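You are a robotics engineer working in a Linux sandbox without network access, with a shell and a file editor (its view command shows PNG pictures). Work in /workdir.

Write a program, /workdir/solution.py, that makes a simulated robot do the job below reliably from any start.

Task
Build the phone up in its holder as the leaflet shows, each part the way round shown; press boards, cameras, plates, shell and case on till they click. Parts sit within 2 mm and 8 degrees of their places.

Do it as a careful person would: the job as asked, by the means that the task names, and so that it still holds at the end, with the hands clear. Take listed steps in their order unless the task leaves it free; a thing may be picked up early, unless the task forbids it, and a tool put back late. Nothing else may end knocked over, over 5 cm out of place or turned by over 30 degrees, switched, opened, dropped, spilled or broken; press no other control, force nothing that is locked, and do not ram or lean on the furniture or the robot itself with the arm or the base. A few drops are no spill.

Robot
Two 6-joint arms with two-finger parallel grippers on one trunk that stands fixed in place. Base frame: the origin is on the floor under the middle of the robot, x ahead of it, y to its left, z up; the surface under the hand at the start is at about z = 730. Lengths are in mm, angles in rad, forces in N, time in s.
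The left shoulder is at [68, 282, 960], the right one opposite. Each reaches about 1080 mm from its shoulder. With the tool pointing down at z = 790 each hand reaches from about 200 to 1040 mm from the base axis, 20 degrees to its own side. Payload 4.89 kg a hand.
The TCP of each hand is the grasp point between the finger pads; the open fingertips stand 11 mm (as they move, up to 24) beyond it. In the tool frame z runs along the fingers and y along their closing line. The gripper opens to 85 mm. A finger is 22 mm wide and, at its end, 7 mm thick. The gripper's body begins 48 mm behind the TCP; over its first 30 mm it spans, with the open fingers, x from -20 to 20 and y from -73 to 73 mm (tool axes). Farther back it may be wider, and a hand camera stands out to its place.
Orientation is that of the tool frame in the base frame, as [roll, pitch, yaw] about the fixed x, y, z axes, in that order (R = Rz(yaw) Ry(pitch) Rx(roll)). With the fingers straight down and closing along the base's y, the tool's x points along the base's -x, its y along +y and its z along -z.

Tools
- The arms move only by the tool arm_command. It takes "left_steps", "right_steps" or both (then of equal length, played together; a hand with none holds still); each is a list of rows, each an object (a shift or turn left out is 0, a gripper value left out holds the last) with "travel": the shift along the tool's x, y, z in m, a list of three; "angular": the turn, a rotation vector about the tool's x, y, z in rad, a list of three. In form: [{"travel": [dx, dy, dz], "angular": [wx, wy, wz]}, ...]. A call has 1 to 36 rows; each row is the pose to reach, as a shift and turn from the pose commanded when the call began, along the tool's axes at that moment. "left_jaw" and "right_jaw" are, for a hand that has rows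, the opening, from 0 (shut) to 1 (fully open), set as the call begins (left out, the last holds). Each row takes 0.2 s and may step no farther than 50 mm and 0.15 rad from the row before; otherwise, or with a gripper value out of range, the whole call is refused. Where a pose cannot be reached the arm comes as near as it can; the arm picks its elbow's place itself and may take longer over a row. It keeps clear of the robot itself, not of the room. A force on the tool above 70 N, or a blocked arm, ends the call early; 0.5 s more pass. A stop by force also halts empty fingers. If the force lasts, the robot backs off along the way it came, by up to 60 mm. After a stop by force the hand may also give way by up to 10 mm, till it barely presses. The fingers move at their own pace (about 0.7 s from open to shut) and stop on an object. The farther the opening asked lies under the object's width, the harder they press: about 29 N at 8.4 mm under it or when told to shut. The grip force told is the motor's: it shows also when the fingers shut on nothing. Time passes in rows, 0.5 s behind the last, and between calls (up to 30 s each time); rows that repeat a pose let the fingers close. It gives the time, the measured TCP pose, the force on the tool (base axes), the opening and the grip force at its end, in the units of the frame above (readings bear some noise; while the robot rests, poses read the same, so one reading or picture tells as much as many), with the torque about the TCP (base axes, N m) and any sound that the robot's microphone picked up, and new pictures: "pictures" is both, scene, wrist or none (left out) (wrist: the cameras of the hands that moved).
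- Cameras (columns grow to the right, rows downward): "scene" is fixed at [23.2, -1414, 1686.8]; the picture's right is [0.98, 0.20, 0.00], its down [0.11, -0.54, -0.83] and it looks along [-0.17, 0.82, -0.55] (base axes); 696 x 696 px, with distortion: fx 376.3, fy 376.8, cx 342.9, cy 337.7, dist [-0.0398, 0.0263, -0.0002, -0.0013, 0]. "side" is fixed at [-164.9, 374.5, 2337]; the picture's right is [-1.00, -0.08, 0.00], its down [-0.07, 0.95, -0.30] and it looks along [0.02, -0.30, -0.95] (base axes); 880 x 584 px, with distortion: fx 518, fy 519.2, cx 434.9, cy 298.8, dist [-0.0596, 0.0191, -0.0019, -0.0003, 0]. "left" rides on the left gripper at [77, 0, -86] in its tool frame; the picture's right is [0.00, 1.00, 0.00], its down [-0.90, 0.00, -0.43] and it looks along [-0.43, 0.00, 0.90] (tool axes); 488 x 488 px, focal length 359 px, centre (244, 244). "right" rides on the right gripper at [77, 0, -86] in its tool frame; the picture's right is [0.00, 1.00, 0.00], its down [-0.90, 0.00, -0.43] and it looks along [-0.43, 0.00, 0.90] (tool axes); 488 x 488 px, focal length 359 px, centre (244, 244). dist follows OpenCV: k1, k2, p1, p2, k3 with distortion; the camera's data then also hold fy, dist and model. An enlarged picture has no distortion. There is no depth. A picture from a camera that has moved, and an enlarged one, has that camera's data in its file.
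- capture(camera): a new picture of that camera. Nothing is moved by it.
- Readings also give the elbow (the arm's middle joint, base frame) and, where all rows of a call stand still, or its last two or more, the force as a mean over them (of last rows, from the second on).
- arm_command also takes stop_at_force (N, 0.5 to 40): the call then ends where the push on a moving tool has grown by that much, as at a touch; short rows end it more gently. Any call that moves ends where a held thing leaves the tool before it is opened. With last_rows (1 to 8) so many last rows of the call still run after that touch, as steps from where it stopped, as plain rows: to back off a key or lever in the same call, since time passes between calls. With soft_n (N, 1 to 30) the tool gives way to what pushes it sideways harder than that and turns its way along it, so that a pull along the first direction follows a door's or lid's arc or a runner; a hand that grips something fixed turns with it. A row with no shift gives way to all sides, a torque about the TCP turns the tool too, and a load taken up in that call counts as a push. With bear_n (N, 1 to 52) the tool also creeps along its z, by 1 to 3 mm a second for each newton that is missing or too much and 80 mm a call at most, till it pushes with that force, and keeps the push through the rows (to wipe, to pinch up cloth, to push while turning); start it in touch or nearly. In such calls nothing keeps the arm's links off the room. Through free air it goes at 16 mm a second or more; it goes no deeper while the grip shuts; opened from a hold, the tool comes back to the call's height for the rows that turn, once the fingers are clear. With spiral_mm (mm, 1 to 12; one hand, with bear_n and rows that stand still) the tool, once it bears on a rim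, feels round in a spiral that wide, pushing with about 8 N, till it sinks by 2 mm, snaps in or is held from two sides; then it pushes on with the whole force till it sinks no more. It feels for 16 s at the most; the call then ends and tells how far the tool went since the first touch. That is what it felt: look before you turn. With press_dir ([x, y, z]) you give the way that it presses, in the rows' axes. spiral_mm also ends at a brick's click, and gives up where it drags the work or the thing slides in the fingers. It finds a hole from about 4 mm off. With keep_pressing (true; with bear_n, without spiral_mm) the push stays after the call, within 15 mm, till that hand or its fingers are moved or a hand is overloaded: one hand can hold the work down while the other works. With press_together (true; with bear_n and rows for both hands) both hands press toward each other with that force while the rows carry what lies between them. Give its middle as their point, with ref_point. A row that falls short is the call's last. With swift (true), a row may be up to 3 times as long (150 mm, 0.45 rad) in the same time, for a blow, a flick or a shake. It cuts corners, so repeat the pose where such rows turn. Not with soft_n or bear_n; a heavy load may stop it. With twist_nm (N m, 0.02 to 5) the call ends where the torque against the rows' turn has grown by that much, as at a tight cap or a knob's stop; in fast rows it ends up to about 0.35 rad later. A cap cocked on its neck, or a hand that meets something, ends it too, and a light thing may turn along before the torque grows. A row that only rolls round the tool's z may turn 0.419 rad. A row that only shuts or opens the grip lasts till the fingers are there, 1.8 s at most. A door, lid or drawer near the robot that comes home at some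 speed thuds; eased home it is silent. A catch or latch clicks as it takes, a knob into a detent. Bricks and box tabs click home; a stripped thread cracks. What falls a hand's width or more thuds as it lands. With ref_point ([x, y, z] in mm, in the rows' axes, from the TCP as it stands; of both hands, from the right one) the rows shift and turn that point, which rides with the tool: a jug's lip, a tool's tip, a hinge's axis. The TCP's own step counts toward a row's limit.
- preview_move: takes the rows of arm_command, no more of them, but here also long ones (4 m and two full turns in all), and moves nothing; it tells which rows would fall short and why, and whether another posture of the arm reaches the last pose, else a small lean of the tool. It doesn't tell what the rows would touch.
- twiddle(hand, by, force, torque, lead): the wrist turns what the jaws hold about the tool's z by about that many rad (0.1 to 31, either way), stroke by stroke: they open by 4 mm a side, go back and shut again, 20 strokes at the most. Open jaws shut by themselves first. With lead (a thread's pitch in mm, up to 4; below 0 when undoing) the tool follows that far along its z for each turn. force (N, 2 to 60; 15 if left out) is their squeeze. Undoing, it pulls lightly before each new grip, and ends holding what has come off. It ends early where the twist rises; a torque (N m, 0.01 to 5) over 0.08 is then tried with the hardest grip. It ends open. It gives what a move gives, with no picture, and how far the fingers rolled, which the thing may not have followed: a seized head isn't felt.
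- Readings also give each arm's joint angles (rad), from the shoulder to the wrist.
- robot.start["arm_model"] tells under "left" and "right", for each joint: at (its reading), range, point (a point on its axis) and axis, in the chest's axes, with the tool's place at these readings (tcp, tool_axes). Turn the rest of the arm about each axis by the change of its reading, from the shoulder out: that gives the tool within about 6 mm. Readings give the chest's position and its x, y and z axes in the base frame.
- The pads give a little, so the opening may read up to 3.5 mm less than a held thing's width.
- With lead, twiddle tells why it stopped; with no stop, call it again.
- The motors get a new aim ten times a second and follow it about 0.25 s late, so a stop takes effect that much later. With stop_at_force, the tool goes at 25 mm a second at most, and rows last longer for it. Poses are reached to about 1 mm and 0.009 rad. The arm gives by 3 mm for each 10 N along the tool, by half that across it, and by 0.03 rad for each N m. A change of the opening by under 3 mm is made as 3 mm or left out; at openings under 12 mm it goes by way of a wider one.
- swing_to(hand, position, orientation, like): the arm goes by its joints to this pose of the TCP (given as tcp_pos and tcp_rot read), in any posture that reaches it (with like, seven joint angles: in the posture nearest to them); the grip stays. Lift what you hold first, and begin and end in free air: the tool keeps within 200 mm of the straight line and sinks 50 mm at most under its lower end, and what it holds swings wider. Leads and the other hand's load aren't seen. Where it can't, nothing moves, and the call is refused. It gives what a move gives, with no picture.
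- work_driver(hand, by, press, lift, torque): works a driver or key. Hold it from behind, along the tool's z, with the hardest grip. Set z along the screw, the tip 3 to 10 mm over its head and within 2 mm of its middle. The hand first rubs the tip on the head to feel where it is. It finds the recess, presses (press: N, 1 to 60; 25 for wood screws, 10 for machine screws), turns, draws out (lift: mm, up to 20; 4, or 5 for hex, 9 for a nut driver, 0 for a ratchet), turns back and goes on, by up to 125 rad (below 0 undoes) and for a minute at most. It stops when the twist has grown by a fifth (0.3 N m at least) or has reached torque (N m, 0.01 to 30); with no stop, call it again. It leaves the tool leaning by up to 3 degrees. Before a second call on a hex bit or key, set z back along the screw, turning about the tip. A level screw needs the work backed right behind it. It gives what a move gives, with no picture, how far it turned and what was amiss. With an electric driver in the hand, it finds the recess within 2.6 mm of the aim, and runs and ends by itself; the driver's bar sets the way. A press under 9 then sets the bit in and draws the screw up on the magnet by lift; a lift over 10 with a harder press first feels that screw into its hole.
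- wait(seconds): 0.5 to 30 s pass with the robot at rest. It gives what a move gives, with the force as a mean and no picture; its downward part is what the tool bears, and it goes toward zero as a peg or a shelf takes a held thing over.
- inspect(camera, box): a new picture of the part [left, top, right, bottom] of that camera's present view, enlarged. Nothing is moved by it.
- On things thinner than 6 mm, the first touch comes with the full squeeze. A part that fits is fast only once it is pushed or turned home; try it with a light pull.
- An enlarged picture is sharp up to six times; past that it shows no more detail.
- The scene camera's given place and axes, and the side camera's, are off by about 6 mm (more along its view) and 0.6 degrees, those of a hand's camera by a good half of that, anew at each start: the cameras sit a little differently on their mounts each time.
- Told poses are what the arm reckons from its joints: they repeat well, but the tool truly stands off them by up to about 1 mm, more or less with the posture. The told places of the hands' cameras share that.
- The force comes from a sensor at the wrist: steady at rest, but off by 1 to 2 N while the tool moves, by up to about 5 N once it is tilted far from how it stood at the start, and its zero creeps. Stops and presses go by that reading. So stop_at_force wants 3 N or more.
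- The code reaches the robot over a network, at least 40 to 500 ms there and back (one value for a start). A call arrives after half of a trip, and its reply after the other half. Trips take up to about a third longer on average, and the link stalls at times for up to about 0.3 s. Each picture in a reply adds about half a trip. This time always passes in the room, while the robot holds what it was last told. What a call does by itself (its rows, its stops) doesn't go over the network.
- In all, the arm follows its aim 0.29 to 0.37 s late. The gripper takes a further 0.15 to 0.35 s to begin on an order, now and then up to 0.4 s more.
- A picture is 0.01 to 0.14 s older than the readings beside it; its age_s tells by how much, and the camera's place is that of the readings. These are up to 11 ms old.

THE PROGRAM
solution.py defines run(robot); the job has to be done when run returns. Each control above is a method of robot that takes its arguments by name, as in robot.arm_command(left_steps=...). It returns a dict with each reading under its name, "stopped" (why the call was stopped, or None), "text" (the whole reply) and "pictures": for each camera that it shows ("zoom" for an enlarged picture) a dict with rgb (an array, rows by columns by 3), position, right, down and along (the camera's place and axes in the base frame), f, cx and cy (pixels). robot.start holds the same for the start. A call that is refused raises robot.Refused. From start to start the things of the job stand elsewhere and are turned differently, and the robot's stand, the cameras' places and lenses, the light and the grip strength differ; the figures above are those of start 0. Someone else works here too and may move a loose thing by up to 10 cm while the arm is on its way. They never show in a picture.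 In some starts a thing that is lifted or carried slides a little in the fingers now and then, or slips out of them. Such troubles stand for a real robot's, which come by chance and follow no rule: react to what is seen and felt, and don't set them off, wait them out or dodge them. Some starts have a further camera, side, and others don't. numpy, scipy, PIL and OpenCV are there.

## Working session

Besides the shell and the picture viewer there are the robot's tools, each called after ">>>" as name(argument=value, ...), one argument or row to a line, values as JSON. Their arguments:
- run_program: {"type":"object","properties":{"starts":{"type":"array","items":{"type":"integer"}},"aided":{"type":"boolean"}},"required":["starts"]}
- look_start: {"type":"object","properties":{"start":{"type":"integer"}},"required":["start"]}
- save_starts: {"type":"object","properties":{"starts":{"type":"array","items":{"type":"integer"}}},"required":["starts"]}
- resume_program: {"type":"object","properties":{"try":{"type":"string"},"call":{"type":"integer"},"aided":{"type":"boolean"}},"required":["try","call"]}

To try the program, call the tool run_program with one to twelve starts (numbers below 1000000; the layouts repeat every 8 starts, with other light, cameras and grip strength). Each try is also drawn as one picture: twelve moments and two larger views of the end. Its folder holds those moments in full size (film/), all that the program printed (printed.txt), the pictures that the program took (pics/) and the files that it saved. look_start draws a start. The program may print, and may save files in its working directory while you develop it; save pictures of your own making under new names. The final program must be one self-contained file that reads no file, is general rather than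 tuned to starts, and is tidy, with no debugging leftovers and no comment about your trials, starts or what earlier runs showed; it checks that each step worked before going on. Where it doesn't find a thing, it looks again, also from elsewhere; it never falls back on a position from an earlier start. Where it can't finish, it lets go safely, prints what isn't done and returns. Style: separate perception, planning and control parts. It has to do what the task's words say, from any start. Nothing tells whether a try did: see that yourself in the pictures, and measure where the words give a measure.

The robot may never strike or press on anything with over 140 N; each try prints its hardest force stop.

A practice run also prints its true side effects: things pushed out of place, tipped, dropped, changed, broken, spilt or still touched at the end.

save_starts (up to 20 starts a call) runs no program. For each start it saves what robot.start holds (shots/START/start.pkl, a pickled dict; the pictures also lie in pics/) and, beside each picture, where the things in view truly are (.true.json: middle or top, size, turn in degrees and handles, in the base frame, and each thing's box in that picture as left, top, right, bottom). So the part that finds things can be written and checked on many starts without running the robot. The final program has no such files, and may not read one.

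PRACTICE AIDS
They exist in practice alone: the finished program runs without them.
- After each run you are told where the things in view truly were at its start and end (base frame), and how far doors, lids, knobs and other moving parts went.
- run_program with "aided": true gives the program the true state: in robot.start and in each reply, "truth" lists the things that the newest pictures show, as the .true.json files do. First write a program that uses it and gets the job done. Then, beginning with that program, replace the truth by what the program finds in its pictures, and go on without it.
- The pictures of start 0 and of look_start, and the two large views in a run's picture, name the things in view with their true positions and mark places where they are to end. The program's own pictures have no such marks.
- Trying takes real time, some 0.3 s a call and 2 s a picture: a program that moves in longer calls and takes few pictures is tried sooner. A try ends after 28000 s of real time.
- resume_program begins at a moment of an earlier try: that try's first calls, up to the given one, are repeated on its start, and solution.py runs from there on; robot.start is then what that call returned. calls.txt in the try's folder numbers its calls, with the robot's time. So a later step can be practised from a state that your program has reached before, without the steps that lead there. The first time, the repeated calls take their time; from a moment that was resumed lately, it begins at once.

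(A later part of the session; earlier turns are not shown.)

```bash
cd /workdir && cat dev/src/25_finding.py
```

```text
TUMBLED = [turn(EX, np.pi), turn(EX, np.pi / 2), turn(EY, np.pi / 2)]


def scan(shape, view, z, rests, headings, cell_mm, count):
    """The best matches anywhere in a picture from above: scores and poses, with the middle at height z."""
    middle = view.ground(view.centre, z)
    step = max(1, round(cell_mm * view.scale(middle)))
    reach = len(view.rgb) // (2 * step)
    guesses = [centred(shape, turn(EZ, a) @ rest, middle) for rest in rests for a in headings]
    maps = np.array([match_map(shape, view.unhidden(), T, reach, step) for T in guesses])
    grid = np.stack(np.meshgrid(*[np.arange(-reach, reach + 1)] * 2), -1).reshape(-1, 2) * step + view.centre
    best, found = maps.max(0) * pick_pixels(view.clear, grid).reshape(maps.shape[1:]), []
    for _ in range(count):
        v, u = np.unravel_index(best.argmax(), best.shape)
        point = view.ground(view.centre + (np.array([u, v]) - reach) * step, z)
        found.append((best[v, u], centred(shape, guesses[maps[:, v, u].argmax()], point)))
        cv2.circle(best, (int(u), int(v)), int(max(shape.radius, 8) / cell_mm), -9, -1)
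    return found


def stiffness(T, frame, shifts, turns):
    """A prior at T that allows these deviations (mm and rad) along the axes of frame."""
    R = np.kron(np.eye(2), frame[:3, :3].T @ T[:3, :3])
    return T, R.T @ np.diag(1 / np.square(np.r_[shifts, turns])) @ R


def find_flat(name, view, z, headings, cell_mm):
    """A large level thing at about height z, from one picture from above."""
    shape = SHAPES[name]
    score, T = scan(shape, view, z + shape.middle[2], [np.eye(4)], headings, cell_mm, 1)[0]
    prior = stiffness(T, np.eye(4), (50, 50, 0.1), (1e-3, 1e-3, 1))
    return score, levelled(refine(shape, [view], T, (12, 8, 5, 3), prior).pose)


def glimpse(shape, view, T):
    """A part's pose from one distant picture, which tells little of its height."""
    reaches = (4, 3, 2) if shape.radius < 30 else (9, 6, 4, 2)
    sighting = refine(shape, [view], T, reaches, stiffness(T, np.eye(4), (20, 20, 3), (0.15, 0.15, 1)))
    shown = view.clear[shape.paint(view, sighting.pose) > 0]
    return sighting._replace(edges=sighting.edges * shown.sum() / max(shown.size, 1))


def search(part, view, z):
    """Where the part may lie in a picture from above, the likeliest first."""
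    shape, sightings = SHAPES[part.name], []
    cell = np.clip(shape.radius / 14, 1.1, 3.5)
    headings = np.arange(0, 2 * np.pi / part.ways - 0.01, rad(15 if shape.radius < 30 else 7.5))
    spots = scan(shape, view, z + shape.middle[2], [np.eye(4)], headings, cell, 6)
    if part.tumbles:
        spots += scan(shape, view, z + shape.middle[2], TUMBLED, headings, cell, 3)
    for _, T in spots:
        guesses = leanings(shape, T, rad([-5, 0, 5]), rad([24 if shape.radius < 30 else 8]))
        sightings += [max((glimpse(shape, view, G) for _, G in best_matches(shape, view, guesses, 3 * cell, cell / 2)[:3]),
                          key=Sighting.merit)]
    return sorted(sightings, key=Sighting.merit, reverse=True)


def sort_out(parts, view, z, known):
    """Poses for as many of the parts as a picture from above shows; known holds where they were last seen."""
    found = {}

    def claim(part, sighting):
        shape = SHAPES[part.name]
        free = pick_pixels(view.clear, view.project(apply(sighting.pose, [shape.middle])))[0]
        if part not in found and free and sighting.score() > 0.85:
            found[part] = sighting.pose
            view.hide(apply(sighting.pose, shape.corners))

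    parts = sorted(parts, key=lambda part: -SHAPES[part.name].radius)
    for part in parts:
        if part in known:
            sighting = glimpse(SHAPES[part.name], view, known[part])
            if sighting.markings > 0.3:
                claim(part, sighting)
    for part in parts:
        if part not in found and not part.tumbles:
            claim(part, search(part, view, z)[0])
    rivals = [(part, sighting) for part in parts if part not in found and part.tumbles for sighting in search(part, view, z)]
    for rival in sorted(rivals, key=lambda rival: -rival[1].merit()):
        claim(*rival)
    return found


def measure(part, views, T):
    """The part's pose from close views, however it leans or lies."""
    shape = SHAPES[part.name]
    middle = apply(T, shape.middle)
    rests = [levelled(T)]
    if part.tumbles:
        rests += [levelled(T) @ turn(axis, k * np.pi / 2) for axis, k in ((EX, 1), (EX, 2), (EX, 3), (EY, 1), (EY, 3))]
    fits = []
    for rest in (centred(shape, rest, middle) for rest in rests):
        free = stereo_fit(shape, views, [T] * (not fits) + leanings(shape, rest, [0], rad([14, 27])), keep=2 if fits else 5)
        flat = centred(shape, levelled(free.pose), apply(free.pose, shape.middle))
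        level = refine(shape, views, flat, (8, 5, 3, 2), stiffness(flat, np.eye(4), (9, 9, 9), (1e-4, 1e-4, 1)))
        fits.append(level if level.score() > free.score() - 0.06 else free)
    return max(fits, key=Sighting.merit)


def in_place(part, views, T):
    """How well close views bear out that the part lies level at T, or a little proud of it."""
    shape = SHAPES[part.name]
    pixels = [best_shift(shape, view, T @ shift(z=0.7), 1.6, 0.2)[1] for view in views]
    starts = [centred(shape, T, meeting_point(views, pixels)[0]), T, T @ shift(z=1.5)]
    prior = stiffness(T, T, (0.6, 0.6, 1.5), (0.015, 0.015, 0.03))
    return max((refine(shape, views, G, (9, 6, 4, 2), prior) for G in starts), key=Sighting.score)


def find_fingers(view, tips, opening):
    """How far the fingertips stand beside the tip frame, along its x and y, from a picture of them."""
    shape = Shape([mark(side * (opening / 2 + offset), 20, width, 40, 0, colour) for side in (1, -1)
                   for offset, width, colour in ((0.82, 1.65, DARK), (4.22, 5.15, GREY))])
    front = pose((PAD_HALF_WIDTH, 0, 0), np.c_[-EY, -EZ, EX])
    fits = []
    for x in np.arange(-2, 2.1, 0.8):
        for y in np.arange(-2, 2.1, 0.8):
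            T = tips @ shift(x, y) @ front
            fits.append(refine(shape, [view], T, (7, 4, 2), stiffness(T, tips, (2, 2, 0.01), (0.01, 0.01, 0.01))))
    best = max(fits, key=lambda fit: fit.edges)
    return (inv(tips) @ best.pose @ inv(front))[:2, 3] if best.edges > 0.5 else np.zeros(2)


def follow(part, view, T, tool):
    """The pose of a part that lies at about T, from the picture taken just before gripping it."""
    shape = SHAPES[part.name]
    near = best_matches(shape, view, [T], 5, 0.4)[0][1]
    prior = stiffness(T, tool, (5, 5, 0.15), (0.02, 0.02, 0.1))
    return refine(shape, [view], near, (10, 6, 4, 3), prior)


def as_gripped(part, view, T, tool):
    """The pose of a part that has just been gripped at about T, and a copy of its shape with the edges as seen there."""
    shape = SHAPES[part.name]
    starts = [shift(*(x * tool[:3, 0])) @ T for x in (0, -0.8, 0.8)] + [best_matches(shape, view, [T], 2, 0.2)[0][1]]
    prior = stiffness(T, tool, (1.5, 1, 0.3), (0.02, 0.03, 0.02))
    sighting = max((refine(shape, [view], G, (10, 6, 4, 3), prior) for G in starts), key=Sighting.score)
    index = shape.outline(view, sighting.pose)[2]
    points, found, _, weight = trace(shape, view, sighting.pose, 4)
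    seen = apply(view.inverse @ sighting.pose, points)
    seen[:, :2] = (found - view.centre) / view.f * seen[:, 2:]
    imprint, clear = copy.copy(shape), weight > 0.7
    imprint.edges, imprint.owner, imprint.fillet = (rows[index[clear]] for rows in (shape.edges, shape.owner, shape.fillet))
    imprint.edges[:, 0] += (apply(inv(sighting.pose) @ view.pose, seen) - points)[clear]
    return sighting, imprint


def in_hand(imprint, view, T, tool):
    """The pose of a held part that was last known at T; it may have slid or swivelled between the pads."""
    still = refine(imprint, [view], T, (6, 4, 3), stiffness(T, tool, (1, 1, 0.3), (0.02, 0.03, 0.02)))
    if still.edges > 0.8:
        return still._replace(pose=T)
    middle = apply(T, imprint.middle)
    guesses = [centred(imprint, turn(tool[:3, 1], a) @ T, middle - d * EZ)
               for a in rad([0, -7, 7, -15, 15, -25, 25]) for d in (0, 1.5, 3, 6)]
    prior = stiffness(T, tool, (2, 1, 3), (0.02, 0.2, 0.02))
    slid = max((refine(imprint, [view], G, (10, 6, 4, 3, 2), prior)
                for _, G in best_matches(imprint, view, guesses, 8, np.clip(imprint.radius / 40, 0.3, 1))[:4]), key=Sighting.score)
    return slid if slid.edges > still.edges + 0.12 else still._replace(pose=T)
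```

```bash
cd /workdir && cat dev/src/30_planning.py dev/src/40_control.py
```

```text
# ======================================================================================
# Planning
# ======================================================================================
# A solid is a box, held as the 4 x 4 matrix that maps the cube from -1 to 1 onto it.
# The tip frame has the tool's axes and its origin midway between the ends of the fingers.

BITE = 3.5              # how far the pads should reach below a part's upper edge
MAX_YAW, MAX_TILT = rad(125), rad(52)
CUBE = box_corners((-1, -1, -1), (1, 1, 1))

Grasp = namedtuple('Grasp', 'tips width bite slack way')
Grasp.__doc__ = "The tip frame in the part's frame, width and depth gripped, the play of each open finger, the way out."
Plan = namedtuple('Plan', 'cost grasp goal')


def finger_length(opening):
    """How far the fingertips stand beyond the TCP: they swing on links of 57 mm."""
    return 24.1 - 57 + np.sqrt(57 ** 2 - ((opening - 11) / 2) ** 2)


def upright(yaw=0.0, pitch=0.0):
    """The tool pointing down, leant forwards and then turned about the vertical, in degrees."""
    return turn(EZ, rad(yaw)) @ turn(EY, rad(pitch) + np.pi)


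def viewpoint(point, orientation, distance, camera):
    """The tool pose of that orientation at which its camera looks at the point from that distance."""
    turned = orientation @ camera
    return placed(turned, point - distance * turned[:3, 2]) @ inv(camera)


def solid(x0, x1, y0, y1, z0, z1):
    return pose(((x0 + x1) / 2, (y0 + y1) / 2, (z0 + z1) / 2), np.diag([x1 - x0, y1 - y0, z1 - z0]) / 2)


def part_solids(part):
    shape = SHAPES[part.name]
    return np.array([solid(p.x - p.sx / 2, p.x + p.sx / 2, p.y - p.sy / 2, p.y + p.sy / 2, p.z0, p.z1 + 0.7 * (p.corner * 2 == p.sx))
                     for p in shape.prisms if p.z1 > p.z0])


def hand_solids(width, slack=0.0):
    """The fingers, swept from that width to their open place, then palm, camera and wrist; in the tip frame."""
    inner, outer = width / 2, width / 2 + slack + PAD_THICKNESS
    fingers = [solid(-half, half, *sorted((s * inner, s * (outer + back))), -72, -start)
               for s in (1, -1) for half, back, start in ((PAD_HALF_WIDTH, 0, 0), (8, 7, 6))]
    palm = 65 + 0.12 * width
    return np.array(fingers + [solid(-22, 22, -palm, palm, -110, -50), solid(55, 100, -25, 25, -150, -100),
                               solid(-48, 48, -48, 48, -330, -100)])


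def grown(solids, sideways, upwards):
    """The solids made larger by a margin to the sides and above."""
    solids = np.array(solids)
    edges = solids[:, :3, :3]
    lengths = norm(edges, axis=1, keepdims=True)
    edges *= 1 + np.where(np.abs(edges[:, 2:]) > 0.7 * lengths, upwards, sideways) / lengths
    return solids


def corners_of(solids):
    return np.vstack([apply(S, CUBE) for S in solids])


def headroom(moving, fixed, way=EZ, offsets=((0, 0, 0),)):
    """For each offset of the moving solids: how far they must go along way to be clear of the fixed ones for good."""
    a, b = (s.reshape(-1, 3, 4) for s in np.broadcast_arrays(moving[:, None, :3], fixed[None, :, :3]))
    ea, eb = (unit(s[..., :3].swapaxes(1, 2)) for s in (a, b))
    axes = np.concatenate([ea, eb, np.cross(ea[:, :, None], eb[:, None]).reshape(-1, 9, 3)], 1)
    axes = unit(np.where(norm(axes, axis=2, keepdims=True) < 1e-3, way, axes))
    axes *= np.where(axes @ way < 0, -1, 1)[..., None]
    reach = (np.abs(axes @ a[..., :3]).sum(2) + np.abs(axes @ b[..., :3]).sum(2))[..., None]
    gap, moves = axes @ (a - b)[..., 3:], axes @ np.transpose(offsets)
    rate = np.maximum(axes @ way, 1e-6)[..., None]
    enter, leave = ((-reach - gap - moves) / rate).max(1), ((reach - gap - moves) / rate).min(1)
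    return np.where(enter < leave, leave, -np.inf).max(0)


def near(solids, point, distance):
    """Those of the solids that come within that distance of the point."""
    inside = np.clip(np.einsum('kij,j->ki', inv(solids), np.r_[point, 1]), -1, 1)
    return solids[norm(np.einsum('kij,kj->ki', solids, inside)[:, :3] - point, axis=1) < distance]


def up_axis(T):
    """The axis of the thing's own frame that points most nearly upwards."""
    k = np.argmax(np.abs(T[2, :3]))
    return np.eye(3)[k] * np.sign(T[2, k])


def best_way_round(part, T, frame):
    """Of the poses that look the same as T, the one that is turned least from frame."""
    alike = [T @ turn(EZ, 2 * np.pi * k / part.ways) for k in range(part.ways)]
    return min(alike, key=lambda other: angle_between(other, frame))


def posture_cost(tool, bench):
    """How awkward the tool's orientation is; infinite where it shouldn't be used."""
    own = inv(bench) @ tool
    lean, yaw = np.arccos(np.clip(-own[2, 2], -1, 1)), abs(np.arctan2(-own[0, 1], own[1, 1]))
    return 1.5 * lean + 1.5 * lean ** 2 + 0.2 * yaw if lean < MAX_TILT and yaw < MAX_YAW else np.inf


def grasp_families(part, T):
    """For each closing direction and pitch: the tips' orientation and places (part's frame), width, bites and costs."""
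    body = part_solids(part)[0]
    half, up = np.diag(body)[:3], up_axis(T)
    for closing in np.vstack([np.eye(3), -np.eye(3)]):
        width = 2 * half @ np.abs(closing)
        if closing @ up or not 4 < width < WIDEST - 10:
            continue
        along = np.cross(up, closing)
        length, top = 2 * half @ np.abs(along), body[:3, 3] + up * half
        span = min(length / 2 + 7, 14)
        offsets, depths = (g.reshape(-1, 1) for g in np.meshgrid(np.arange(-span, span + 0.1, 0.7), np.arange(-6, 5, 0.35)))
        places = top + offsets * along - depths * up
        spots = np.linspace(-0.5, 0.5, 41) * min(length, 60)
        for pitch in rad([0, -12, 12, -25, 25, -40, 40, -50, 50]):
            R = pose(rotation=np.c_[along, closing, -up]) @ turn(EY, pitch)
            edge = (top + spots[:, None] * along - places[:, None]) @ R[:3, :3]
            inside = np.minimum(2 * (PAD_HALF_WIDTH - np.abs(edge[..., 0])), -edge[..., 2])
            bite = np.clip(inside / BITE, 0, 1)
            covered = bite.mean(1) * min(length, 60)
            hold = np.minimum(covered / min(length, 12), bite.max(1))
            off_centre = np.abs(bite @ spots) / np.maximum(bite.sum(1), 1e-6)
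            cost = 12 * (1 - hold) ** 1.5 + 0.1 * off_centre + 0.02 * np.abs(offsets[:, 0]) + 0.1 * np.abs(inside.max(1) - BITE - 0.5)
            good = (hold > 0.14) & (inside.max(1) < 9)
            yield R, places[good], width, inside.max(1)[good], cost[good]


def plan_handling(part, T, goals, bench, obstacles, guide):
    """The best grasp of the part at T that can also set it down at one of the goals, or None.

    Up to the height guide above a goal, its walls lead a part that is let go.
    """
    plans = []
    here = near(obstacles, T[:3, 3], 130)
    for R, places, width, bite, cost in grasp_families(part, T):
        if not len(places) or not np.isfinite(posture_cost(T @ R, bench)):
            continue
        closing = T[:3, :3] @ R[:3, 1]
        way = unit(EZ - closing[2] * closing)
        cost = cost + posture_cost(T @ R, bench)
        slack, crowding = np.zeros(len(places)), np.full(len(places), np.inf)
        for play, margin, penalty in ((1.2, 0.4, 3.0), (1.7, 0.8, 1.2), (2.5, 1.3, 0.0)):
            hand = T @ R @ hand_solids(width, play)
            free = headroom(hand, grown(here, margin, 0.15 + margin / 4), way, places @ T[:3, :3].T) <= 0
            slack[free], crowding[free] = play, penalty
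        usable = np.isfinite(crowding)
        places, bite, slack, cost = places[usable], bite[usable], slack[usable], (cost + crowding)[usable]
        for goal, extra in goals if usable.any() else ():
            if not np.isfinite(posture_cost(goal @ R, bench)):
                continue
            drop = release_height(goal @ R, width, obstacles, places @ goal[:3, :3].T)
            total = cost + 0.5 * drop + 1.5 * np.maximum(drop - guide, 0) + posture_cost(goal @ R, bench) + extra
            total[drop > guide + (3 if guide else 0.6)] = np.inf
            k = total.argmin()
            plans.append(Plan(total[k], Grasp(placed(R, places[k]), width, bite[k], slack[k], way), goal))
    return min((plan for plan in plans if np.isfinite(plan.cost)), key=lambda plan: plan.cost, default=None)


def release_height(tips, width, obstacles, offsets=((0, 0, 0),), margin=0.8):
    """How far above that pose the fingers must stay so that they can open."""
    there = grown(near(obstacles, tips[:3, 3], 130), margin, 0.35)
    return np.maximum(headroom(tips @ hand_solids(width, 1.8), there, EZ, offsets), 0)


class Bench:
    """What one arm knows of the bench, in the terms of its own readings."""

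    def __init__(self, side, chassis, fitted):
        self.side, self.chassis, self.fitted = side, chassis, fitted
        self.tray = None
        self.loose = {}

    def height(self, level):
        return self.chassis[2, 3] + level

    def seat(self, part):
        return self.chassis @ shift(*part.seat)

    def stand(self, part):
        return self.tray @ shift(*part.stand, PEDESTAL - TRAY)

    def pedestal(self, part):
        x, y = SHAPES[part.name].size[:2] * PEDESTAL_SHARE / 2
        return self.stand(part) @ solid(-x, x, -y, y, MAT - PEDESTAL, 0)

    def over_chassis(self, point):
        return bool(np.all(np.abs(apply(inv(self.chassis), point)[:2]) < SHAPES['chassis'].size[:2] / 2))

    def supports(self):
        """The table, the tray and its pedestals."""
        x, y = SHAPES['tray'].size[:2] / 2
        fixed = [self.chassis @ solid(-500, 500, -600, 600, MAT - 30, MAT), self.tray @ solid(-x, x, -y, y, MAT - TRAY - 5, 0)]
        return np.array(fixed + [self.pedestal(part) for part in PARTS if part.side == self.side])

    def neighbours(self, but):
        """The loose parts, with room for what a distant picture leaves open."""
        return [S for part, T in self.loose.items() if part != but for S in grown(T @ part_solids(part), 1, 3)]

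    def obstacles(self, but):
        """All that the hand must keep off, the unknown things behind and beside the work area included."""
        beyond = [shift(110, 0, MAT) @ turn(EY, rad(27)) @ solid(0, 300, -600, 600, 0, 400),
                  solid(-250, 200, 340, 600, MAT, 115), solid(-250, 200, -600, -340, MAT, 115)]
        fitted = [S for part in self.fitted if part != but for S in self.seat(part) @ part_solids(part)]
        holder = [solid(*block[:4], MAT, block[4]) for block in CHASSIS_BLOCKS]
        return np.array([*self.supports(), *(self.chassis @ np.array(beyond + holder)), *fitted, *self.neighbours(but)])

    def can_lie(self, part, T):
        """Whether a part at T neither floats nor is sunk into what bears it."""
        solids = T @ part_solids(part)
        if self.over_chassis(apply(T, SHAPES[part.name].middle)) and corners_of(solids)[:, 2].min() < self.height(-1):
            return False
        return headroom(solids, self.supports())[0] < 2.5 and headroom(grown(solids, 1, 0), self.obstacles(part))[0] > -3

    def rested(self, part, T):
        """A measured pose, levelled if it is nearly level and set on what bears it if it nearly is."""
        shape = SHAPES[part.name]
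        if angle_between(T, levelled(T)) < rad(4):
            T = centred(shape, levelled(T), apply(T, shape.middle))
            levels = (MAT, TRAY, PEDESTAL)
        else:
            levels = (MAT, TRAY)
        lowest = corners_of(T @ part_solids(part))[:, 2].min()
        bearing = [self.height(level) - lowest for level in levels]
        gap = min(bearing, key=abs)
        return shift(z=gap) @ T if abs(gap) < 1.4 else T

    def stands(self, part, lie, turning):
        """Poses on free pedestals where the part can wait, lying so, each with a cost.

        For turning it over, the fingers must be able to reach down beside the pedestal.
        """
        shape, options = SHAPES[part.name], []
        for owner in (other for other in PARTS if other.side == self.side):
            for quarter in range(4):
                T = turn(EZ, quarter * np.pi / 2) @ lie
                size, room = np.abs(T[:3, :3]) @ shape.size, SHAPES[owner.name].size[:2] * PEDESTAL_SHARE
                T = centred(shape, self.stand(owner) @ T, apply(self.stand(owner), (0, 0, size[2] / 2)))
                others = np.array(self.neighbours(part) or [self.chassis @ solid(-1, 1, -1, 1, -1, 1)])
                if np.any(room < 0.3 * size[:2]) or headroom(grown(T @ part_solids(part), 4, 0), others)[0] > 0:
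                    continue
                if turning and size[1] > room[1] + 2 and size[1] >= size[0] - 1:
                    options.append((T, owner.stand[0] / 30))
                elif not turning and np.all(room < size[:2] - 1):
                    options.append((T, 0.5 * (owner != part) + 4 * (quarter % (4 // part.ways) > 0) + owner.stand[0] / 300))
        return sorted(options, key=lambda option: option[1])[:6]

    def delivery(self, part):
        """Where the fingers bring the part: its seat, or for the SIM carrier the mouth of its slot."""
        return self.seat(part) @ shift(x=-SLOT_ENTRY * (part is SIM))

    def is_at(self, T, goal, sideways, proud, angle):
        off = (inv(goal) @ T)[:3, 3]
        return norm(off[:2]) < sideways and -1 < off[2] < proud and angle_between(T, goal) < rad(angle)

    def plan(self, part, T):
        """The next handling of the part: to its seat if a grasp allows that, else to a pedestal in a better lie."""
        obstacles = self.obstacles(part)

        def onward(start):
            return plan_handling(part, start, [(self.delivery(part), 0)], self.chassis, obstacles, part.guide)

        def aside(goals):
            fresh = [(goal, cost) for goal, cost in goals if not self.is_at(T, goal, 3, 2, 10)]
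            plan = plan_handling(part, T, fresh, self.chassis, obstacles, 0)
            return plan if plan and plan.cost < 17 else None

        direct, stands = onward(T), self.stands(part, np.eye(4), False)[:4]
        later = [(goal, cost, onward(goal)) for goal, cost in stands]
        least = min((plan.cost for _, _, plan in later if plan), default=np.inf)
        if direct and direct.cost < least + 1.2:
            return direct
        plan = aside([(goal, cost + plan.cost - least) for goal, cost, plan in later if plan])
        if plan or direct:
            return plan if plan and not (direct and direct.cost < least + 0.4 * plan.cost) else direct
        up, same = up_axis(T), pose(rotation=np.round((turn(EZ, -heading_of(levelled(T))) @ levelled(T))[:3, :3]))
        plan = aside(self.stands(part, turn(EX, np.pi / 2), True)) if up[2] < 0 else None
        return plan or aside(self.stands(part, same, up[2] < 1))


# ======================================================================================
# Control
# ======================================================================================

ARM_STIFFNESS = 2.7     # N/mm along the tool


class Trouble(Exception):
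    """A step did not go as planned."""


def glide(start, end, step, angle=0.13):
    """Poses on the straight way from start to end, the end included."""
    x = untwist(inv(start) @ end)
    count = int(max(1, np.ceil(norm(x[:3]) / step - 1e-6), np.ceil(norm(x[3:]) / angle)))
    return [start @ twist(x * k / count) for k in range(1, count + 1)]


def nearest_on_path(poses, T):
    """The pose on the path through these poses that lies nearest to T."""
    dense = poses[:1] + [P for A, B in zip(poses, poses[1:]) for P in glide(A, B, 0.1, 0.002)]
    return min(dense, key=lambda P: norm(P[:3, 3] - T[:3, 3]) + 20 * angle_between(P, T))


class Arm:
    """One arm with its gripper and camera."""

    def __init__(self, robot, side):
        self.robot, self.side = robot, side
        self.mount = np.eye(4)          # how the camera sits off its nominal pose
        self.stretch = np.zeros(3)      # how the fingertips sit off theirs, as that camera sees it
        self.load = np.zeros((0, 3))    # corners of what the hand holds, in the tool's frame
        self.clicks = 0
        self.read(robot.start)
        self.aim = self.tcp
        picture = robot.start['pictures'][side]
        self.camera = inv(self.tcp) @ told_pose(picture)
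        self.focal, self.pixels = picture['f'], len(picture['rgb'])

    def read(self, reply):
        rotation = Rotation.from_euler('xyz', reply[self.side + '_tcp_rot']).as_matrix()
        self.tcp = pose(reply[self.side + '_tcp_pos'], rotation)
        self.force = np.array(reply[self.side + '_contact_force'], float)
        self.opening = float(reply[self.side + '_opening'])
        self.stopped = reply['stopped']
        self.clicks += sum(line.startswith('heard') and ('snap' in line or 'click' in line)
                           for line in reply['text'].splitlines())

    def tips(self, opening):
        """The tip frame in the tool's frame."""
        return shift(*(self.stretch + finger_length(opening) * EZ))

    def play(self, poses, jaw=None, **options):
        """Runs through the poses; tells whether that went without a stop."""
        for first in range(0, len(poses), 36):
            batch = poses[first:first + 36]
            rows = [untwist(inv(self.aim) @ T) for T in batch]
            options[self.side + '_steps'] = [dict(travel=(x[:3] / 1000).tolist(), angular=x[3:].tolist()) for x in rows]
            if jaw is not None:
                options[self.side + '_jaw'] = float(np.clip(jaw / WIDEST, 0, 1))
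            self.read(self.robot.arm_command(**options))
            if self.stopped:
                on_path = "row's line" in self.stopped
                self.aim = nearest_on_path([self.aim] + batch, self.tcp) if on_path else self.tcp
                return False
            self.aim = batch[-1]
        return True

    def go(self, *targets, step=40.0, rest=1, **options):
        poses = [self.aim]
        for target in targets:
            poses += glide(poses[-1], target, step)
        return self.play(poses[1:] + poses[-1:] * rest, **options)

    def set_jaw(self, opening):
        self.go(self.aim, jaw=opening, rest=4)

    def above(self, T, height):
        """T, raised if need be so that fingers and load are above that height."""
        ends = apply(self.tips(11), box_corners((-PAD_HALF_WIDTH, -12 - self.opening / 2, 0), (PAD_HALF_WIDTH, 12 + self.opening / 2, 0)))
        return shift(z=max(0.0, height - apply(T, np.vstack([ends, self.load]))[:, 2].min())) @ T

    def travel(self, target, height, jaw=None):
        """Goes up to that height, across and down to the target."""
        step, angle = (20, 0.09) if len(self.load) else (45, 0.14)
        poses = [self.aim]
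        start, end = self.above(self.aim, height), self.above(target, height)
        if start[2, 3] > self.aim[2, 3] + 0.5:
            poses += glide(self.aim, start, step / 2) + [start]
            if jaw is not None:
                self.play(poses[1:])
                poses = [self.aim]
        poses += [self.above(T, height) for T in glide(start, end, step, angle)]
        if end[2, 3] > target[2, 3] + 0.5:
            poses += [end] + glide(end, target, step / 3)
        if self.play(poses[1:] + [target] * 2, jaw) and 2 < norm(self.tcp[:3, 3] - target[:3, 3]) < 20:
            self.go(target)
            self.aim = self.tcp
            self.go(target, step=5, rest=2)
        if self.stopped or norm(self.tcp[:3, 3] - target[:3, 3]) > 4:
            raise Trouble(f'the {self.side} arm did not get where it was sent ({self.stopped})')

    def trim(self, way=EZ):
        """Takes a step down in free air and corrects the aim by what the tool then reads sideways.

        The arm ignores changes of under a millimetre, so the correction comes with the next step.
        """
        self.go(shift(*(-2.2 * way)) @ self.aim, rest=2)
        miss = self.tcp[:3, 3] - self.aim[:3, 3]
        turned = twist(np.r_[0, 0, 0, 0.8 * untwist(inv(self.aim) @ self.tcp)[3:]])
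        self.aim = shift(*(0.6 * (miss - (miss @ way) * way))) @ self.aim @ turned

    def lower(self, target, way=EZ, force=4):
        """Goes down along way to the target, or till it touches; gives the distance left."""
        last = shift(*(2.2 * way)) @ target
        if (self.aim[:3, 3] - last[:3, 3]) @ way < 1 or self.go(last, step=2.2, rest=0, stop_at_force=force):
            self.go(target, step=3.3, rest=2)
        return (self.tcp[:3, 3] - target[:3, 3]) @ way

    def feel(self, target, force=3):
        """Creeps towards the target till it touches; tells whether it did."""
        return not self.go(target, step=1.0, rest=1, stop_at_force=force)

    def push(self, direction, force):
        """Pushes on what the tool touches with that force and draws back a little; gives how far it got."""
        start = self.aim
        self.go(shift(*(direction * force / 2)) @ start, step=1.2, rest=2, stop_at_force=force)
        reached = self.tcp
        self.go(shift(*(-2.5 * direction)) @ start, step=4)
        return reached

    def look(self, point=None, radius=None):
        """A picture; enlarged to a ball of that radius about the point, if these are given."""
        half = u = v = self.pixels // 2
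        if point is not None:
            q = apply(inv(self.tcp @ self.camera @ self.mount), point)
            half = int(np.clip(self.focal * radius / q[2], self.pixels / 12 + 1, half))
            u, v = np.clip(q[:2] / q[2] * self.focal + u, half, self.pixels - half).astype(int).tolist()
        reply = self.robot.inspect(camera=self.side, box=[u - half, v - half, u + half, v + half])
        if self.side + '_tcp_pos' in reply:
            self.read(reply)
        view = View(reply['pictures']['zoom'], self.tcp @ self.camera, self.mount)
        if self.opening > WIDEST - 3:
            for finger in (self.tcp @ self.tips(self.opening) @ hand_solids(self.opening - 2))[:4]:
                view.hide(apply(finger, CUBE))
        return view
```

```bash
cd /workdir && cat dev/src/50_job.py; cat dev/hooks.py
```

```text
# ======================================================================================
# The job
# ======================================================================================

TABLE_HEIGHT = 730.0
CLICK_FORCES = (22, 31, 40)
PINCH_FORCE = 17    # on what a flat part lies on; it keeps the fingertips from riding up over the part's edges
HANDLINGS = 9
VIEW_SPAN = 225.0


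class Worker:
    """One arm's share of the job."""

    def __init__(self, robot, side, fitted):
        self.arm, self.fitted = Arm(robot, side), fitted
        self.sign = 1 if side == 'left' else -1
        self.parts = [part for part in PARTS if part.side == side]
        self.home = placed(upright(), (470, 290 * self.sign, TABLE_HEIGHT + 250))
        self.bench = None
        self.imprint = None     # how the part in the hand looked when it was gripped

    # ---- Getting about and looking ----

    def travel(self, target, jaw=None):
        self.arm.travel(target, self.bench.height(SAFE) if self.bench else TABLE_HEIGHT + 100, jaw)

    def park(self):
        self.travel(self.home, WIDEST)

    def view(self, point, yaw, pitch, distance, radius=None):
        """A picture of the point with the open hand turned and leant so, in degrees.

        The hand keeps to the middle of the bench, and leans outwards for what lies beside that.
        """
        frame = self.bench.chassis if self.bench else np.eye(4)
        aside = apply(inv(frame), point)[1]
        roll = turn(EX, np.sign(aside) * np.arcsin(np.clip((abs(aside) - VIEW_SPAN) / distance, 0, 0.6)))
        self.travel(viewpoint(point, frame @ roll @ upright(yaw, pitch), distance, self.arm.camera), WIDEST)
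        return self.arm.look(point, radius) if radius else self.arm.look()

    def close_views(self, part, T):
        shape = SHAPES[part.name]
        middle = apply(T, shape.middle)
        views = [self.view(middle, 0, pitch, 200 + shape.radius / 2, shape.radius + 11) for pitch in (27, -10)]
        for view in views if self.bench.over_chassis(middle) else ():
            view.rim = self.bench.height(RIBS)
        return views

    # ---- Learning the bench ----

    def get_bearings(self):
        """Finds the chassis and the tray, and by the empty chassis calibrates the camera and the fingers."""
        arm = self.arm
        for x, y in ((560, 0), (560, 200), (560, -200), (400, 0)):
            view = self.view(np.array([x, y, TABLE_HEIGHT]), 0, 25, 380)
            score, chassis = find_flat('chassis from afar', view, TABLE_HEIGHT - MAT, rad(np.arange(0, 360, 8)), 3)
            if score < 1:
                continue
            self.bench = Bench(arm.side, chassis, self.fitted)
            middle = apply(chassis, (0, 0, FLOOR))
            views = [self.view(middle, yaw * self.sign, pitch, 200, 72) for yaw, pitch in ((0, 25), (0, -10), (60, 0), (-90, 0))]
            mount, chassis, quality = calibrate(views, chassis)
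            if quality > 0.75:
                break
            self.bench = None
        else:
            raise Trouble('no empty chassis is to be seen')
        arm.mount, self.bench.chassis = mount, chassis
        floor = chassis @ shift(0, -10, FLOOR) @ upright() @ inv(arm.tips(0))
        self.travel(shift(z=8) @ floor, 0)
        if not arm.feel(shift(z=-6) @ floor):
            raise Trouble('the floor of the chassis is not where it was seen')
        arm.go(shift(z=-1.2) @ arm.aim)
        arm.stretch[2] += arm.tcp[2, 3] - floor[2, 3]
        self.travel(shift(z=8) @ floor, 16)
        tips = arm.tcp @ arm.tips(arm.opening)
        arm.stretch[:2] += find_fingers(arm.look(apply(tips, (PAD_HALF_WIDTH, 0, -5)), 18), tips, arm.opening)
        view = self.view(apply(chassis, (-40, 190 * self.sign, TRAY)), 0, 25, 420)
        score, self.bench.tray = find_flat('tray', view, self.bench.height(TRAY), heading(chassis) + rad(np.arange(-30, 31, 3)), 4)
        if score < 1:
            raise Trouble(f'the {arm.side} tray is not to be seen')

    def survey(self):
        """Looks over the tray and notes where its parts lie now."""
        bench = self.bench
        view = self.view(bench.tray[:3, 3], 0, 25, 400, 142)
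        waiting = [part for part in self.parts if part not in self.fitted]
        elsewhere = {part: T for part, T in bench.loose.items() if not pick_pixels(view.clear, view.project([T[:3, 3]]))[0]}
        waiting = [part for part in waiting if part not in elsewhere]
        bench.loose = {**elsewhere, **sort_out(waiting, view, bench.height(TRAY + 4), bench.loose)}

    def examine(self, part, T):
        """The part's pose from close by, if it lies at about T."""
        bench, shape = self.bench, SHAPES[part.name]
        for _ in range(2):
            views = self.close_views(part, T)
            sighting = in_place(part, views, T) if np.allclose(T, bench.delivery(part)) else None
            if not (sighting and sighting.markings > 0.3 and sighting.score() > 0.85 and bench.is_at(sighting.pose, T, 1.3, 2.8, 5)):
                sighting = measure(part, views, T)
            moved = norm(apply(sighting.pose, shape.middle) - apply(T, shape.middle))
            T = bench.rested(part, sighting.pose)
            if sighting.score() < 0.8 or not bench.can_lie(part, T):
                return None
            if moved < 9:
                break
        return best_way_round(part, T, bench.chassis)

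    def guesses(self, part):
        """Poses at which the part may lie: where it was last, then what pictures from round about suggest."""
        bench = self.bench
        last = bench.loose.pop(part, None)
        if last is not None:
            yield last
        centre = (bench.stand(part) if last is None else last)[:3, 3]
        spots = [apply(bench.chassis, (x, y * self.sign, TRAY + 4)) for x in (-170, 0) for y in (-130, 20, 170, 320)]
        spots = [np.r_[centre[:2], bench.height(TRAY + 4)], apply(bench.chassis, (0, 0, FLOOR + 4))] + spots
        for spot in sorted(spots, key=lambda spot: norm(spot[:2] - centre[:2])):
            view = self.view(spot, 0, 25, 340, 115)
            for other, T in [*bench.loose.items(), *((other, bench.seat(other)) for other in self.fitted)]:
                if spot[2] < bench.height(0) or other in bench.loose:
                    view.hide(apply(T, SHAPES[other.name].corners))
            yield from (sighting.pose for sighting in search(part, view, spot[2])[:2] if sighting.score() > 0.85)

    def locate(self, part):
        refuted = []
        for guess in self.guesses(part):
            if any(self.bench.is_at(guess, other, 3, 9, 15) for other in refuted):
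                continue
            T = self.examine(part, guess)
            if T is not None:
                self.bench.loose[part] = T
                return T
            refuted.append(guess)
        raise Trouble(f'the {part.name} is not to be found')

    # ---- Handling a part ----

    def pick(self, part, T, grasp):
        """Grips the part and lifts it a little; gives its pose in the tool's frame."""
        arm, shape = self.arm, SHAPES[part.name]
        tool = grasp.tips @ inv(arm.tips(grasp.width))
        rise = shape.size.max() * np.sin(tilt(inv(levelled(T)) @ T)) / 2 + 14
        self.travel(shift(*(rise * grasp.way)) @ T @ tool, grasp.width + 2 * grasp.slack)
        arm.trim(grasp.way)
        sighting = follow(part, arm.look(apply(T, shape.middle), shape.radius + 5), T, arm.tcp)
        if sighting.score() < 0.7 or norm(sighting.pose[:3, 3] - T[:3, 3]) > 2.5:
            raise Trouble(f'the {part.name} no longer lies where it was')
        T = shift(*(sighting.pose[:2, 3] - T[:2, 3])) @ T
        if arm.lower(T @ tool, grasp.way) > 1.5:
            raise Trouble(f'the fingers met something beside the {part.name}')
        touching = arm.aim
        if grasp.bite < 1.6 and arm.feel(shift(*(-1.5 * grasp.way)) @ touching):
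            touching = arm.aim
            arm.go(shift(*(-PINCH_FORCE / ARM_STIFFNESS * grasp.way)) @ touching, step=3)
        arm.set_jaw(grasp.width - 6)
        if not np.allclose(arm.aim, touching):
            arm.go(touching, step=3, rest=2)
        if not -4 < arm.opening - grasp.width < 1.5:
            raise Trouble(f'the fingers did not close on the {part.name}')
        held = inv(arm.tcp) @ T
        held[1, 3] += arm.stretch[1] - apply(held, part_solids(part)[0][:3, 3])[1]
        view = arm.look(apply(arm.tcp @ held, shape.middle), shape.radius + 5)
        sighting, self.imprint = as_gripped(part, view, arm.tcp @ held, arm.tcp)
        if sighting.score() < 0.6:
            raise Trouble(f'the {part.name} is not seen between the fingers')
        held = inv(arm.tcp) @ sighting.pose
        arm.load = apply(held, shape.corners)
        arm.go(shift(z=6) @ arm.aim, step=2, rest=0)
        return held

    def check_hold(self, part, held, width):
        """The part's pose in the tool's frame as the camera sees it now."""
        arm, shape = self.arm, SHAPES[part.name]
        if arm.opening < width - 4:
            raise Trouble(f'the {part.name} slipped out of the fingers')
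        view = arm.look(apply(arm.tcp @ held, shape.middle), shape.radius + 5)
        sighting = in_hand(self.imprint, view, arm.tcp @ held, arm.tcp)
        if sighting.edges < 0.45:
            raise Trouble(f'the {part.name} is not seen in the fingers')
        held = inv(arm.tcp) @ sighting.pose
        arm.load = apply(held, shape.corners)
        return held

    def set_down(self, part, held, width, goal):
        """Carries the part to the goal and lets it go there."""
        arm, bench = self.arm, self.bench
        self.travel(shift(z=bench.height(SAFE - 8) - goal[2, 3]) @ goal @ inv(held))
        held = self.check_hold(part, held, width)
        drop = release_height(goal @ inv(held) @ arm.tips(width), width, bench.obstacles(part), margin=0.4)[0]
        target = shift(z=drop) @ goal @ inv(held)
        arm.go(shift(z=max(bench.height(14.5) - goal[2, 3] - drop, 7) if goal[2, 3] > bench.height(0) else 7) @ target, step=5)
        arm.trim()
        left = arm.lower(target)
        print('  drop %.1f left %.1f' % (drop, left), arm.force, untwist(inv(goal) @ arm.tcp @ held)[:3])
        self.check_hold(part, held, width)
        self.let_go(width)

    def feed_slot(self, part, held, width, goal):
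        """Carries the SIM carrier to its slot, feeds it in as far as the fingers allow and lets it go."""
        arm, bench = self.arm, self.bench
        inwards = bench.chassis[:3, 0]
        before = goal @ shift(x=SLOT_ENTRY - SHAPES[part.name].size[0] - 5)
        self.travel(shift(z=12) @ before @ inv(held))
        held = self.check_hold(part, held, width)
        arm.go(shift(z=6) @ before @ inv(held), step=3)
        arm.trim()
        arm.lower(before @ inv(held))
        held = self.check_hold(part, held, width)
        for y, z in ((0, 0), (0, 0.4), (0, -0.4), (0, 0.8), (0, -0.8), (0.6, 0), (-0.6, 0), (0, 1.2), (0, -1.2)):
            aside = shift(*(bench.chassis[:3, :3] @ (0, y, z)))
            arm.go(aside @ before @ shift(x=-1) @ inv(held), aside @ before @ shift(x=2.5) @ inv(held), step=3.6, rest=2)
            print('  try', y, z, untwist(inv(goal) @ arm.tcp @ held))
            arm.go(aside @ goal @ inv(held), step=1.5, stop_at_force=4)
            print('    got', untwist(inv(goal) @ arm.tcp @ held), arm.force)
            if (goal[:3, 3] - (arm.tcp @ held)[:3, 3]) @ inwards < 3:
                self.check_hold(part, held, width)
                return self.let_go(width)
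        raise Trouble(f'the {part.name} does not go into its slot')

    def let_go(self, width):
        arm = self.arm
        arm.set_jaw(width + 3.6)
        arm.load = arm.load[:0]
        arm.go(shift(z=8) @ arm.aim, step=2.7, rest=0)

    def move(self, part, T):
        """Takes the part one step nearer to its place."""
        bench = self.bench
        plan = bench.plan(part, T)
        if plan is None:
            raise Trouble(f'there is no way to grip the {part.name}')
        slot = part is SIM and np.allclose(plan.goal, bench.delivery(part))
        try:
            held = self.pick(part, T, plan.grasp)
            (self.feed_slot if slot else self.set_down)(part, held, plan.grasp.width, plan.goal)
            bench.loose[part] = plan.goal
        except Trouble:
            if len(self.arm.load):
                bench.loose[part] = placed(T, np.r_[self.arm.tcp[:2, 3], T[2, 3]])
            self.let_go(plan.grasp.width)
            raise

    def press(self, part, heard):
        """Presses the part into its seat with the shut fingers; tells whether it sits home."""
        arm, seat = self.arm, self.bench.seat(part)
        x, y, pitch = part.thumb
        spot = seat @ shift(x, y, part.height)
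        target = spot @ upright(0, pitch) @ shift(x=PAD_HALF_WIDTH * np.sign(pitch)) @ inv(arm.tips(0))

        def touch():
            arm.feel(shift(z=-3) @ target)
            print('  touch %.2f' % (arm.tcp[2, 3] - target[2, 3]), arm.clicks - heard)
            return arm.tcp[2, 3] - target[2, 3]

        self.travel(shift(z=9) @ target, 0)
        arm.trim()
        proud = touch()
        if not -1.2 < proud < (3.5 if part.clicks else 0.9):
            self.bench.loose[part] = shift(z=proud / 2) @ seat
            return False
        for force in CLICK_FORCES if part.clicks else (6,):
            proud = arm.push(-EZ, force)[2, 3] - target[2, 3]
            print('  press %d %.2f' % (force, proud), arm.clicks - heard)
            if arm.clicks > heard or not part.clicks:
                return True
            touch()
        return False

    def push_in(self, part):
        """Pushes the SIM carrier home with the side of the shut fingers; tells whether it is flush."""
        arm, chassis = self.arm, self.bench.chassis
        flush = chassis @ shift(WALL - PAD_HALF_WIDTH, part.seat[1], 0.5) @ upright() @ inv(arm.tips(0))
        inwards = chassis[:3, 0]
        self.travel(shift(*(-(SLOT_ENTRY + 6) * inwards)) @ flush, 0)
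        arm.go(shift(*(3 * inwards)) @ flush, step=2, stop_at_force=8)
        left = (flush[:3, 3] - arm.tcp[:3, 3]) @ inwards
        print('  pushed', left, arm.force)
        arm.go(shift(*(-6 * inwards)) @ arm.aim, step=3)
        self.view(self.bench.seat(part)[:3, 3] - 11 * inwards, 0, -30, 200, 24)
        return left < 1

    def fit(self, part):
        """Brings the part to its place and makes it fast."""
        bench, heard = self.bench, self.arm.clicks
        self.survey()
        for _ in range(HANDLINGS):
            try:
                T = self.locate(part)
                if not bench.is_at(T, bench.delivery(part), 1.6 + 3 * (part is SIM), 3.2, 7):
                    self.move(part, T)
                elif self.push_in(part) if part is SIM else self.press(part, heard):
                    del bench.loose[part]
                    self.fitted.append(part)
                    return
            except Trouble as trouble:
                print(f'Trying again: {trouble}.')
        raise Trouble(f'the {part.name} could not be fitted')


def assemble(workers, fitted):
    for side in ('right', 'left'):
        if workers[side].bench is None:
            workers[side].get_bearings()
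            if side == 'right':
                workers[side].park()
    busy = workers['left']
    for part in PARTS[len(fitted):]:
        if workers[part.side] is not busy:
            busy.park()
            busy = workers[part.side]
        busy.fit(part)
    busy.park()


def run(robot):
    fitted = []
    workers = {side: Worker(robot, side, fitted) for side in ('left', 'right')}
    assemble(workers, fitted)
# ---------------- dev hooks ----------------
import pickle, base64, time, traceback, builtins
np.set_printoptions(precision=2, suppress=True, linewidth=170)
STATE = None
SKIP = ()
class Spy:
    def __init__(s, robot, n=0): s._r, s.n, s.start, s.Refused, s.truth, s.log = robot, n, robot.start, robot.Refused, {}, []
    def __getattr__(s, k):
        f = getattr(s._r, k)
        def g(**a):
            r = f(**a); s.n += 1
            for t in r.get('truth') or []: s.truth[t['name']] = t
            for l in r.get('text', '').splitlines():
                if l.startswith('heard'): print('  #%d' % s.n, l[:150])
            if r.get('stopped') and 'changed by as much' not in r['stopped']: print('  #%d' % s.n, r['stopped'][:170])
            return r
        return g
SPY = None; WORKERS = None; REC = []
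def rel(T, part):
    b = WORKERS[part.side].bench; x = untwist(inv(b.chassis) @ T); return '%s %s' % (x[:3].round(1), np.degrees(x[3:]).round(1))
def off(A, B):
    x = untwist(inv(A) @ B); return '%s %s' % (x[:3], np.degrees(x[3:]).round(1))
def wrap(owner, name, after):
    f = owner[name] if isinstance(owner, dict) else getattr(owner, name)
    def g(*a, **k):
        r = f(*a, **k); after(r, *a, **k); return r
    owner.__setitem__(name, g) if isinstance(owner, dict) else setattr(owner, name, g)
def _look(v, arm, *a): v.call = SPY.n; LOOKED[SPY.n] = (v.pose, arm.tcp)
LOOKED = {}
wrap(Arm, 'look', _look)
def rec(kind, part, views, T, r, tool=None):
    REC.append(dict(kind=kind, part=part.name, calls=[v.call for v in views], poses=[v.pose for v in views], clear=[np.packbits(v.clear) for v in views] if any(v.clear[8:-8,8:-8].min()==0 for v in views) else None, T=T, out=r.pose, tool=tool, score=(r.edges, r.colour), chassis=WORKERS[part.side].bench.chassis))
def _m(r, part, views, T):
    rec('measure', part, views, T, r); b = WORKERS[part.side].bench
    print(' #%d measure %.2f/%.2f/%.2f' % (SPY.n, *r[1:]), 'seat ' + off(b.seat(part), best_way_round(part, r.pose, b.chassis)) if norm(r.pose[:2, 3] - b.seat(part)[:2, 3]) < 15 else rel(r.pose, part))
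wrap(globals(), 'measure', _m)
def _f(kind):
    def g(r, part, view, T, tool): rec(kind, part, [view], T, r, tool); print(' #%d %s %.2f/%.2f' % (SPY.n, kind, r.edges, r.colour), off(T, r.pose), 'open %.1f' % WORKERS[part.side].arm.opening)
    return g
wrap(globals(), 'follow', _f('follow')); wrap(globals(), 'as_gripped', lambda r, *a: _f('gripped')(r[0], *a))
def _h(r, imp, view, T, tool):
    part = next(p for p in PARTS if SHAPES[p.name].prisms is imp.prisms); rec('in_hand', part, [view], T, r, tool)
    print(' #%d in_hand %.2f' % (SPY.n, r.edges), '' if r.pose is T else 'SLID %s %.1f' % (tool[:3, :3].T @ (apply(r.pose, imp.middle) - apply(T, imp.middle)), np.degrees(angle_between(T, r.pose))), 'open %.1f' % WORKERS[part.side].arm.opening)
wrap(globals(), 'in_hand', _h)
def _ip(r, part, views, T): rec('in_place', part, views, T, r); print(' #%d in_place %.2f/%.2f/%.2f' % (SPY.n, *r[1:]), off(T, r.pose))
wrap(globals(), 'in_place', _ip)
wrap(Bench, 'can_lie', lambda r, *a: r or print(' cannot lie there'))
def _p(p, b, part, T):
    if p is None: return print(' no plan')
    g = p.grasp; e = lambda M: '%.0f/%.0f' % (np.degrees(np.arctan2(-M[0, 1], M[1, 1])), np.degrees(np.arccos(min(1, -M[2, 2]))))
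    print(' plan %.1f w %.1f bite %.1f slack %.1f at %s pick %s -> %s %s' % (p.cost, g.width, g.bite, g.slack, g.tips[:3, 3].round(1), e(T @ g.tips), (inv(b.chassis) @ p.goal)[:3, 3].round(), e(p.goal @ g.tips)))
wrap(Bench, 'plan', _p)
def _b(r, w): print('bearings', w.arm.side, w.bench.chassis[:3, 3], 'stretch', w.arm.stretch, 'tray', off(w.bench.chassis, w.bench.tray))
wrap(Worker, 'get_bearings', _b)
def _s(r, w):
    miss = [p.name for p in w.parts if p not in w.fitted and p not in w.bench.loose]
    if miss: print(' #%d survey misses' % SPY.n, miss)
wrap(Worker, 'survey', _s)
def state():
    return dict(n=SPY.n, fitted=[p.name for p in WORKERS['left'].fitted], **{k: dict(camera=w.arm.camera, mount=w.arm.mount, stretch=w.arm.stretch, aim=w.arm.aim, chassis=w.bench.chassis, tray=w.bench.tray, loose={p.name: T for p, T in w.bench.loose.items()}) for k, w in WORKERS.items() if w.bench})
STATES = {}
_fit = Worker.fit
def fit(w, part):
    STATES[SPY.n] = state(); print('== %s (call %d, cpu %.0f)' % (part.name, SPY.n, time.process_time()))
    if part.name in SKIP: return w.fitted.append(part)
    return _fit(w, part)
Worker.fit = fit
_assemble = assemble
def assemble(workers, fitted):
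    global WORKERS
    WORKERS = workers
    if STATE:
        PN = {p.name: p for p in PARTS}; fitted += [PN[n] for n in STATE['fitted']]
        for k, w in workers.items():
            d = STATE[k]; w.arm.camera, w.arm.mount, w.arm.stretch, w.arm.aim = d['camera'], d['mount'], d['stretch'], d['aim']
            w.bench = Bench(k, d['chassis'], fitted); w.bench.tray = d['tray']; w.bench.loose = {PN[n]: T for n, T in d['loose'].items()}
    return (globals().get('experiment') or _assemble)(workers, fitted)
_run = run
def run(robot):
    global SPY
    SPY = Spy(robot, STATE['n'] if STATE else 0)
    if STATE:
        SPY.start = dict(SPY.wait(seconds=0.5)); SPY.start['pictures'] = {k: SPY.capture(camera=k)['pictures'][k] for k in ('left', 'right')}
    try: _run(SPY)
    except Exception: print(traceback.format_exc()[-900:])
    finally:
        if WORKERS and all(w.bench for w in WORKERS.values()): STATES[SPY.n] = state()
        pickle.dump(dict(rec=REC, states=STATES, looked=LOOKED), open('dev.pkl', 'wb')); print('end call', SPY.n, 'cpu %.0f' % time.process_time()); print('.' * 2600)
```

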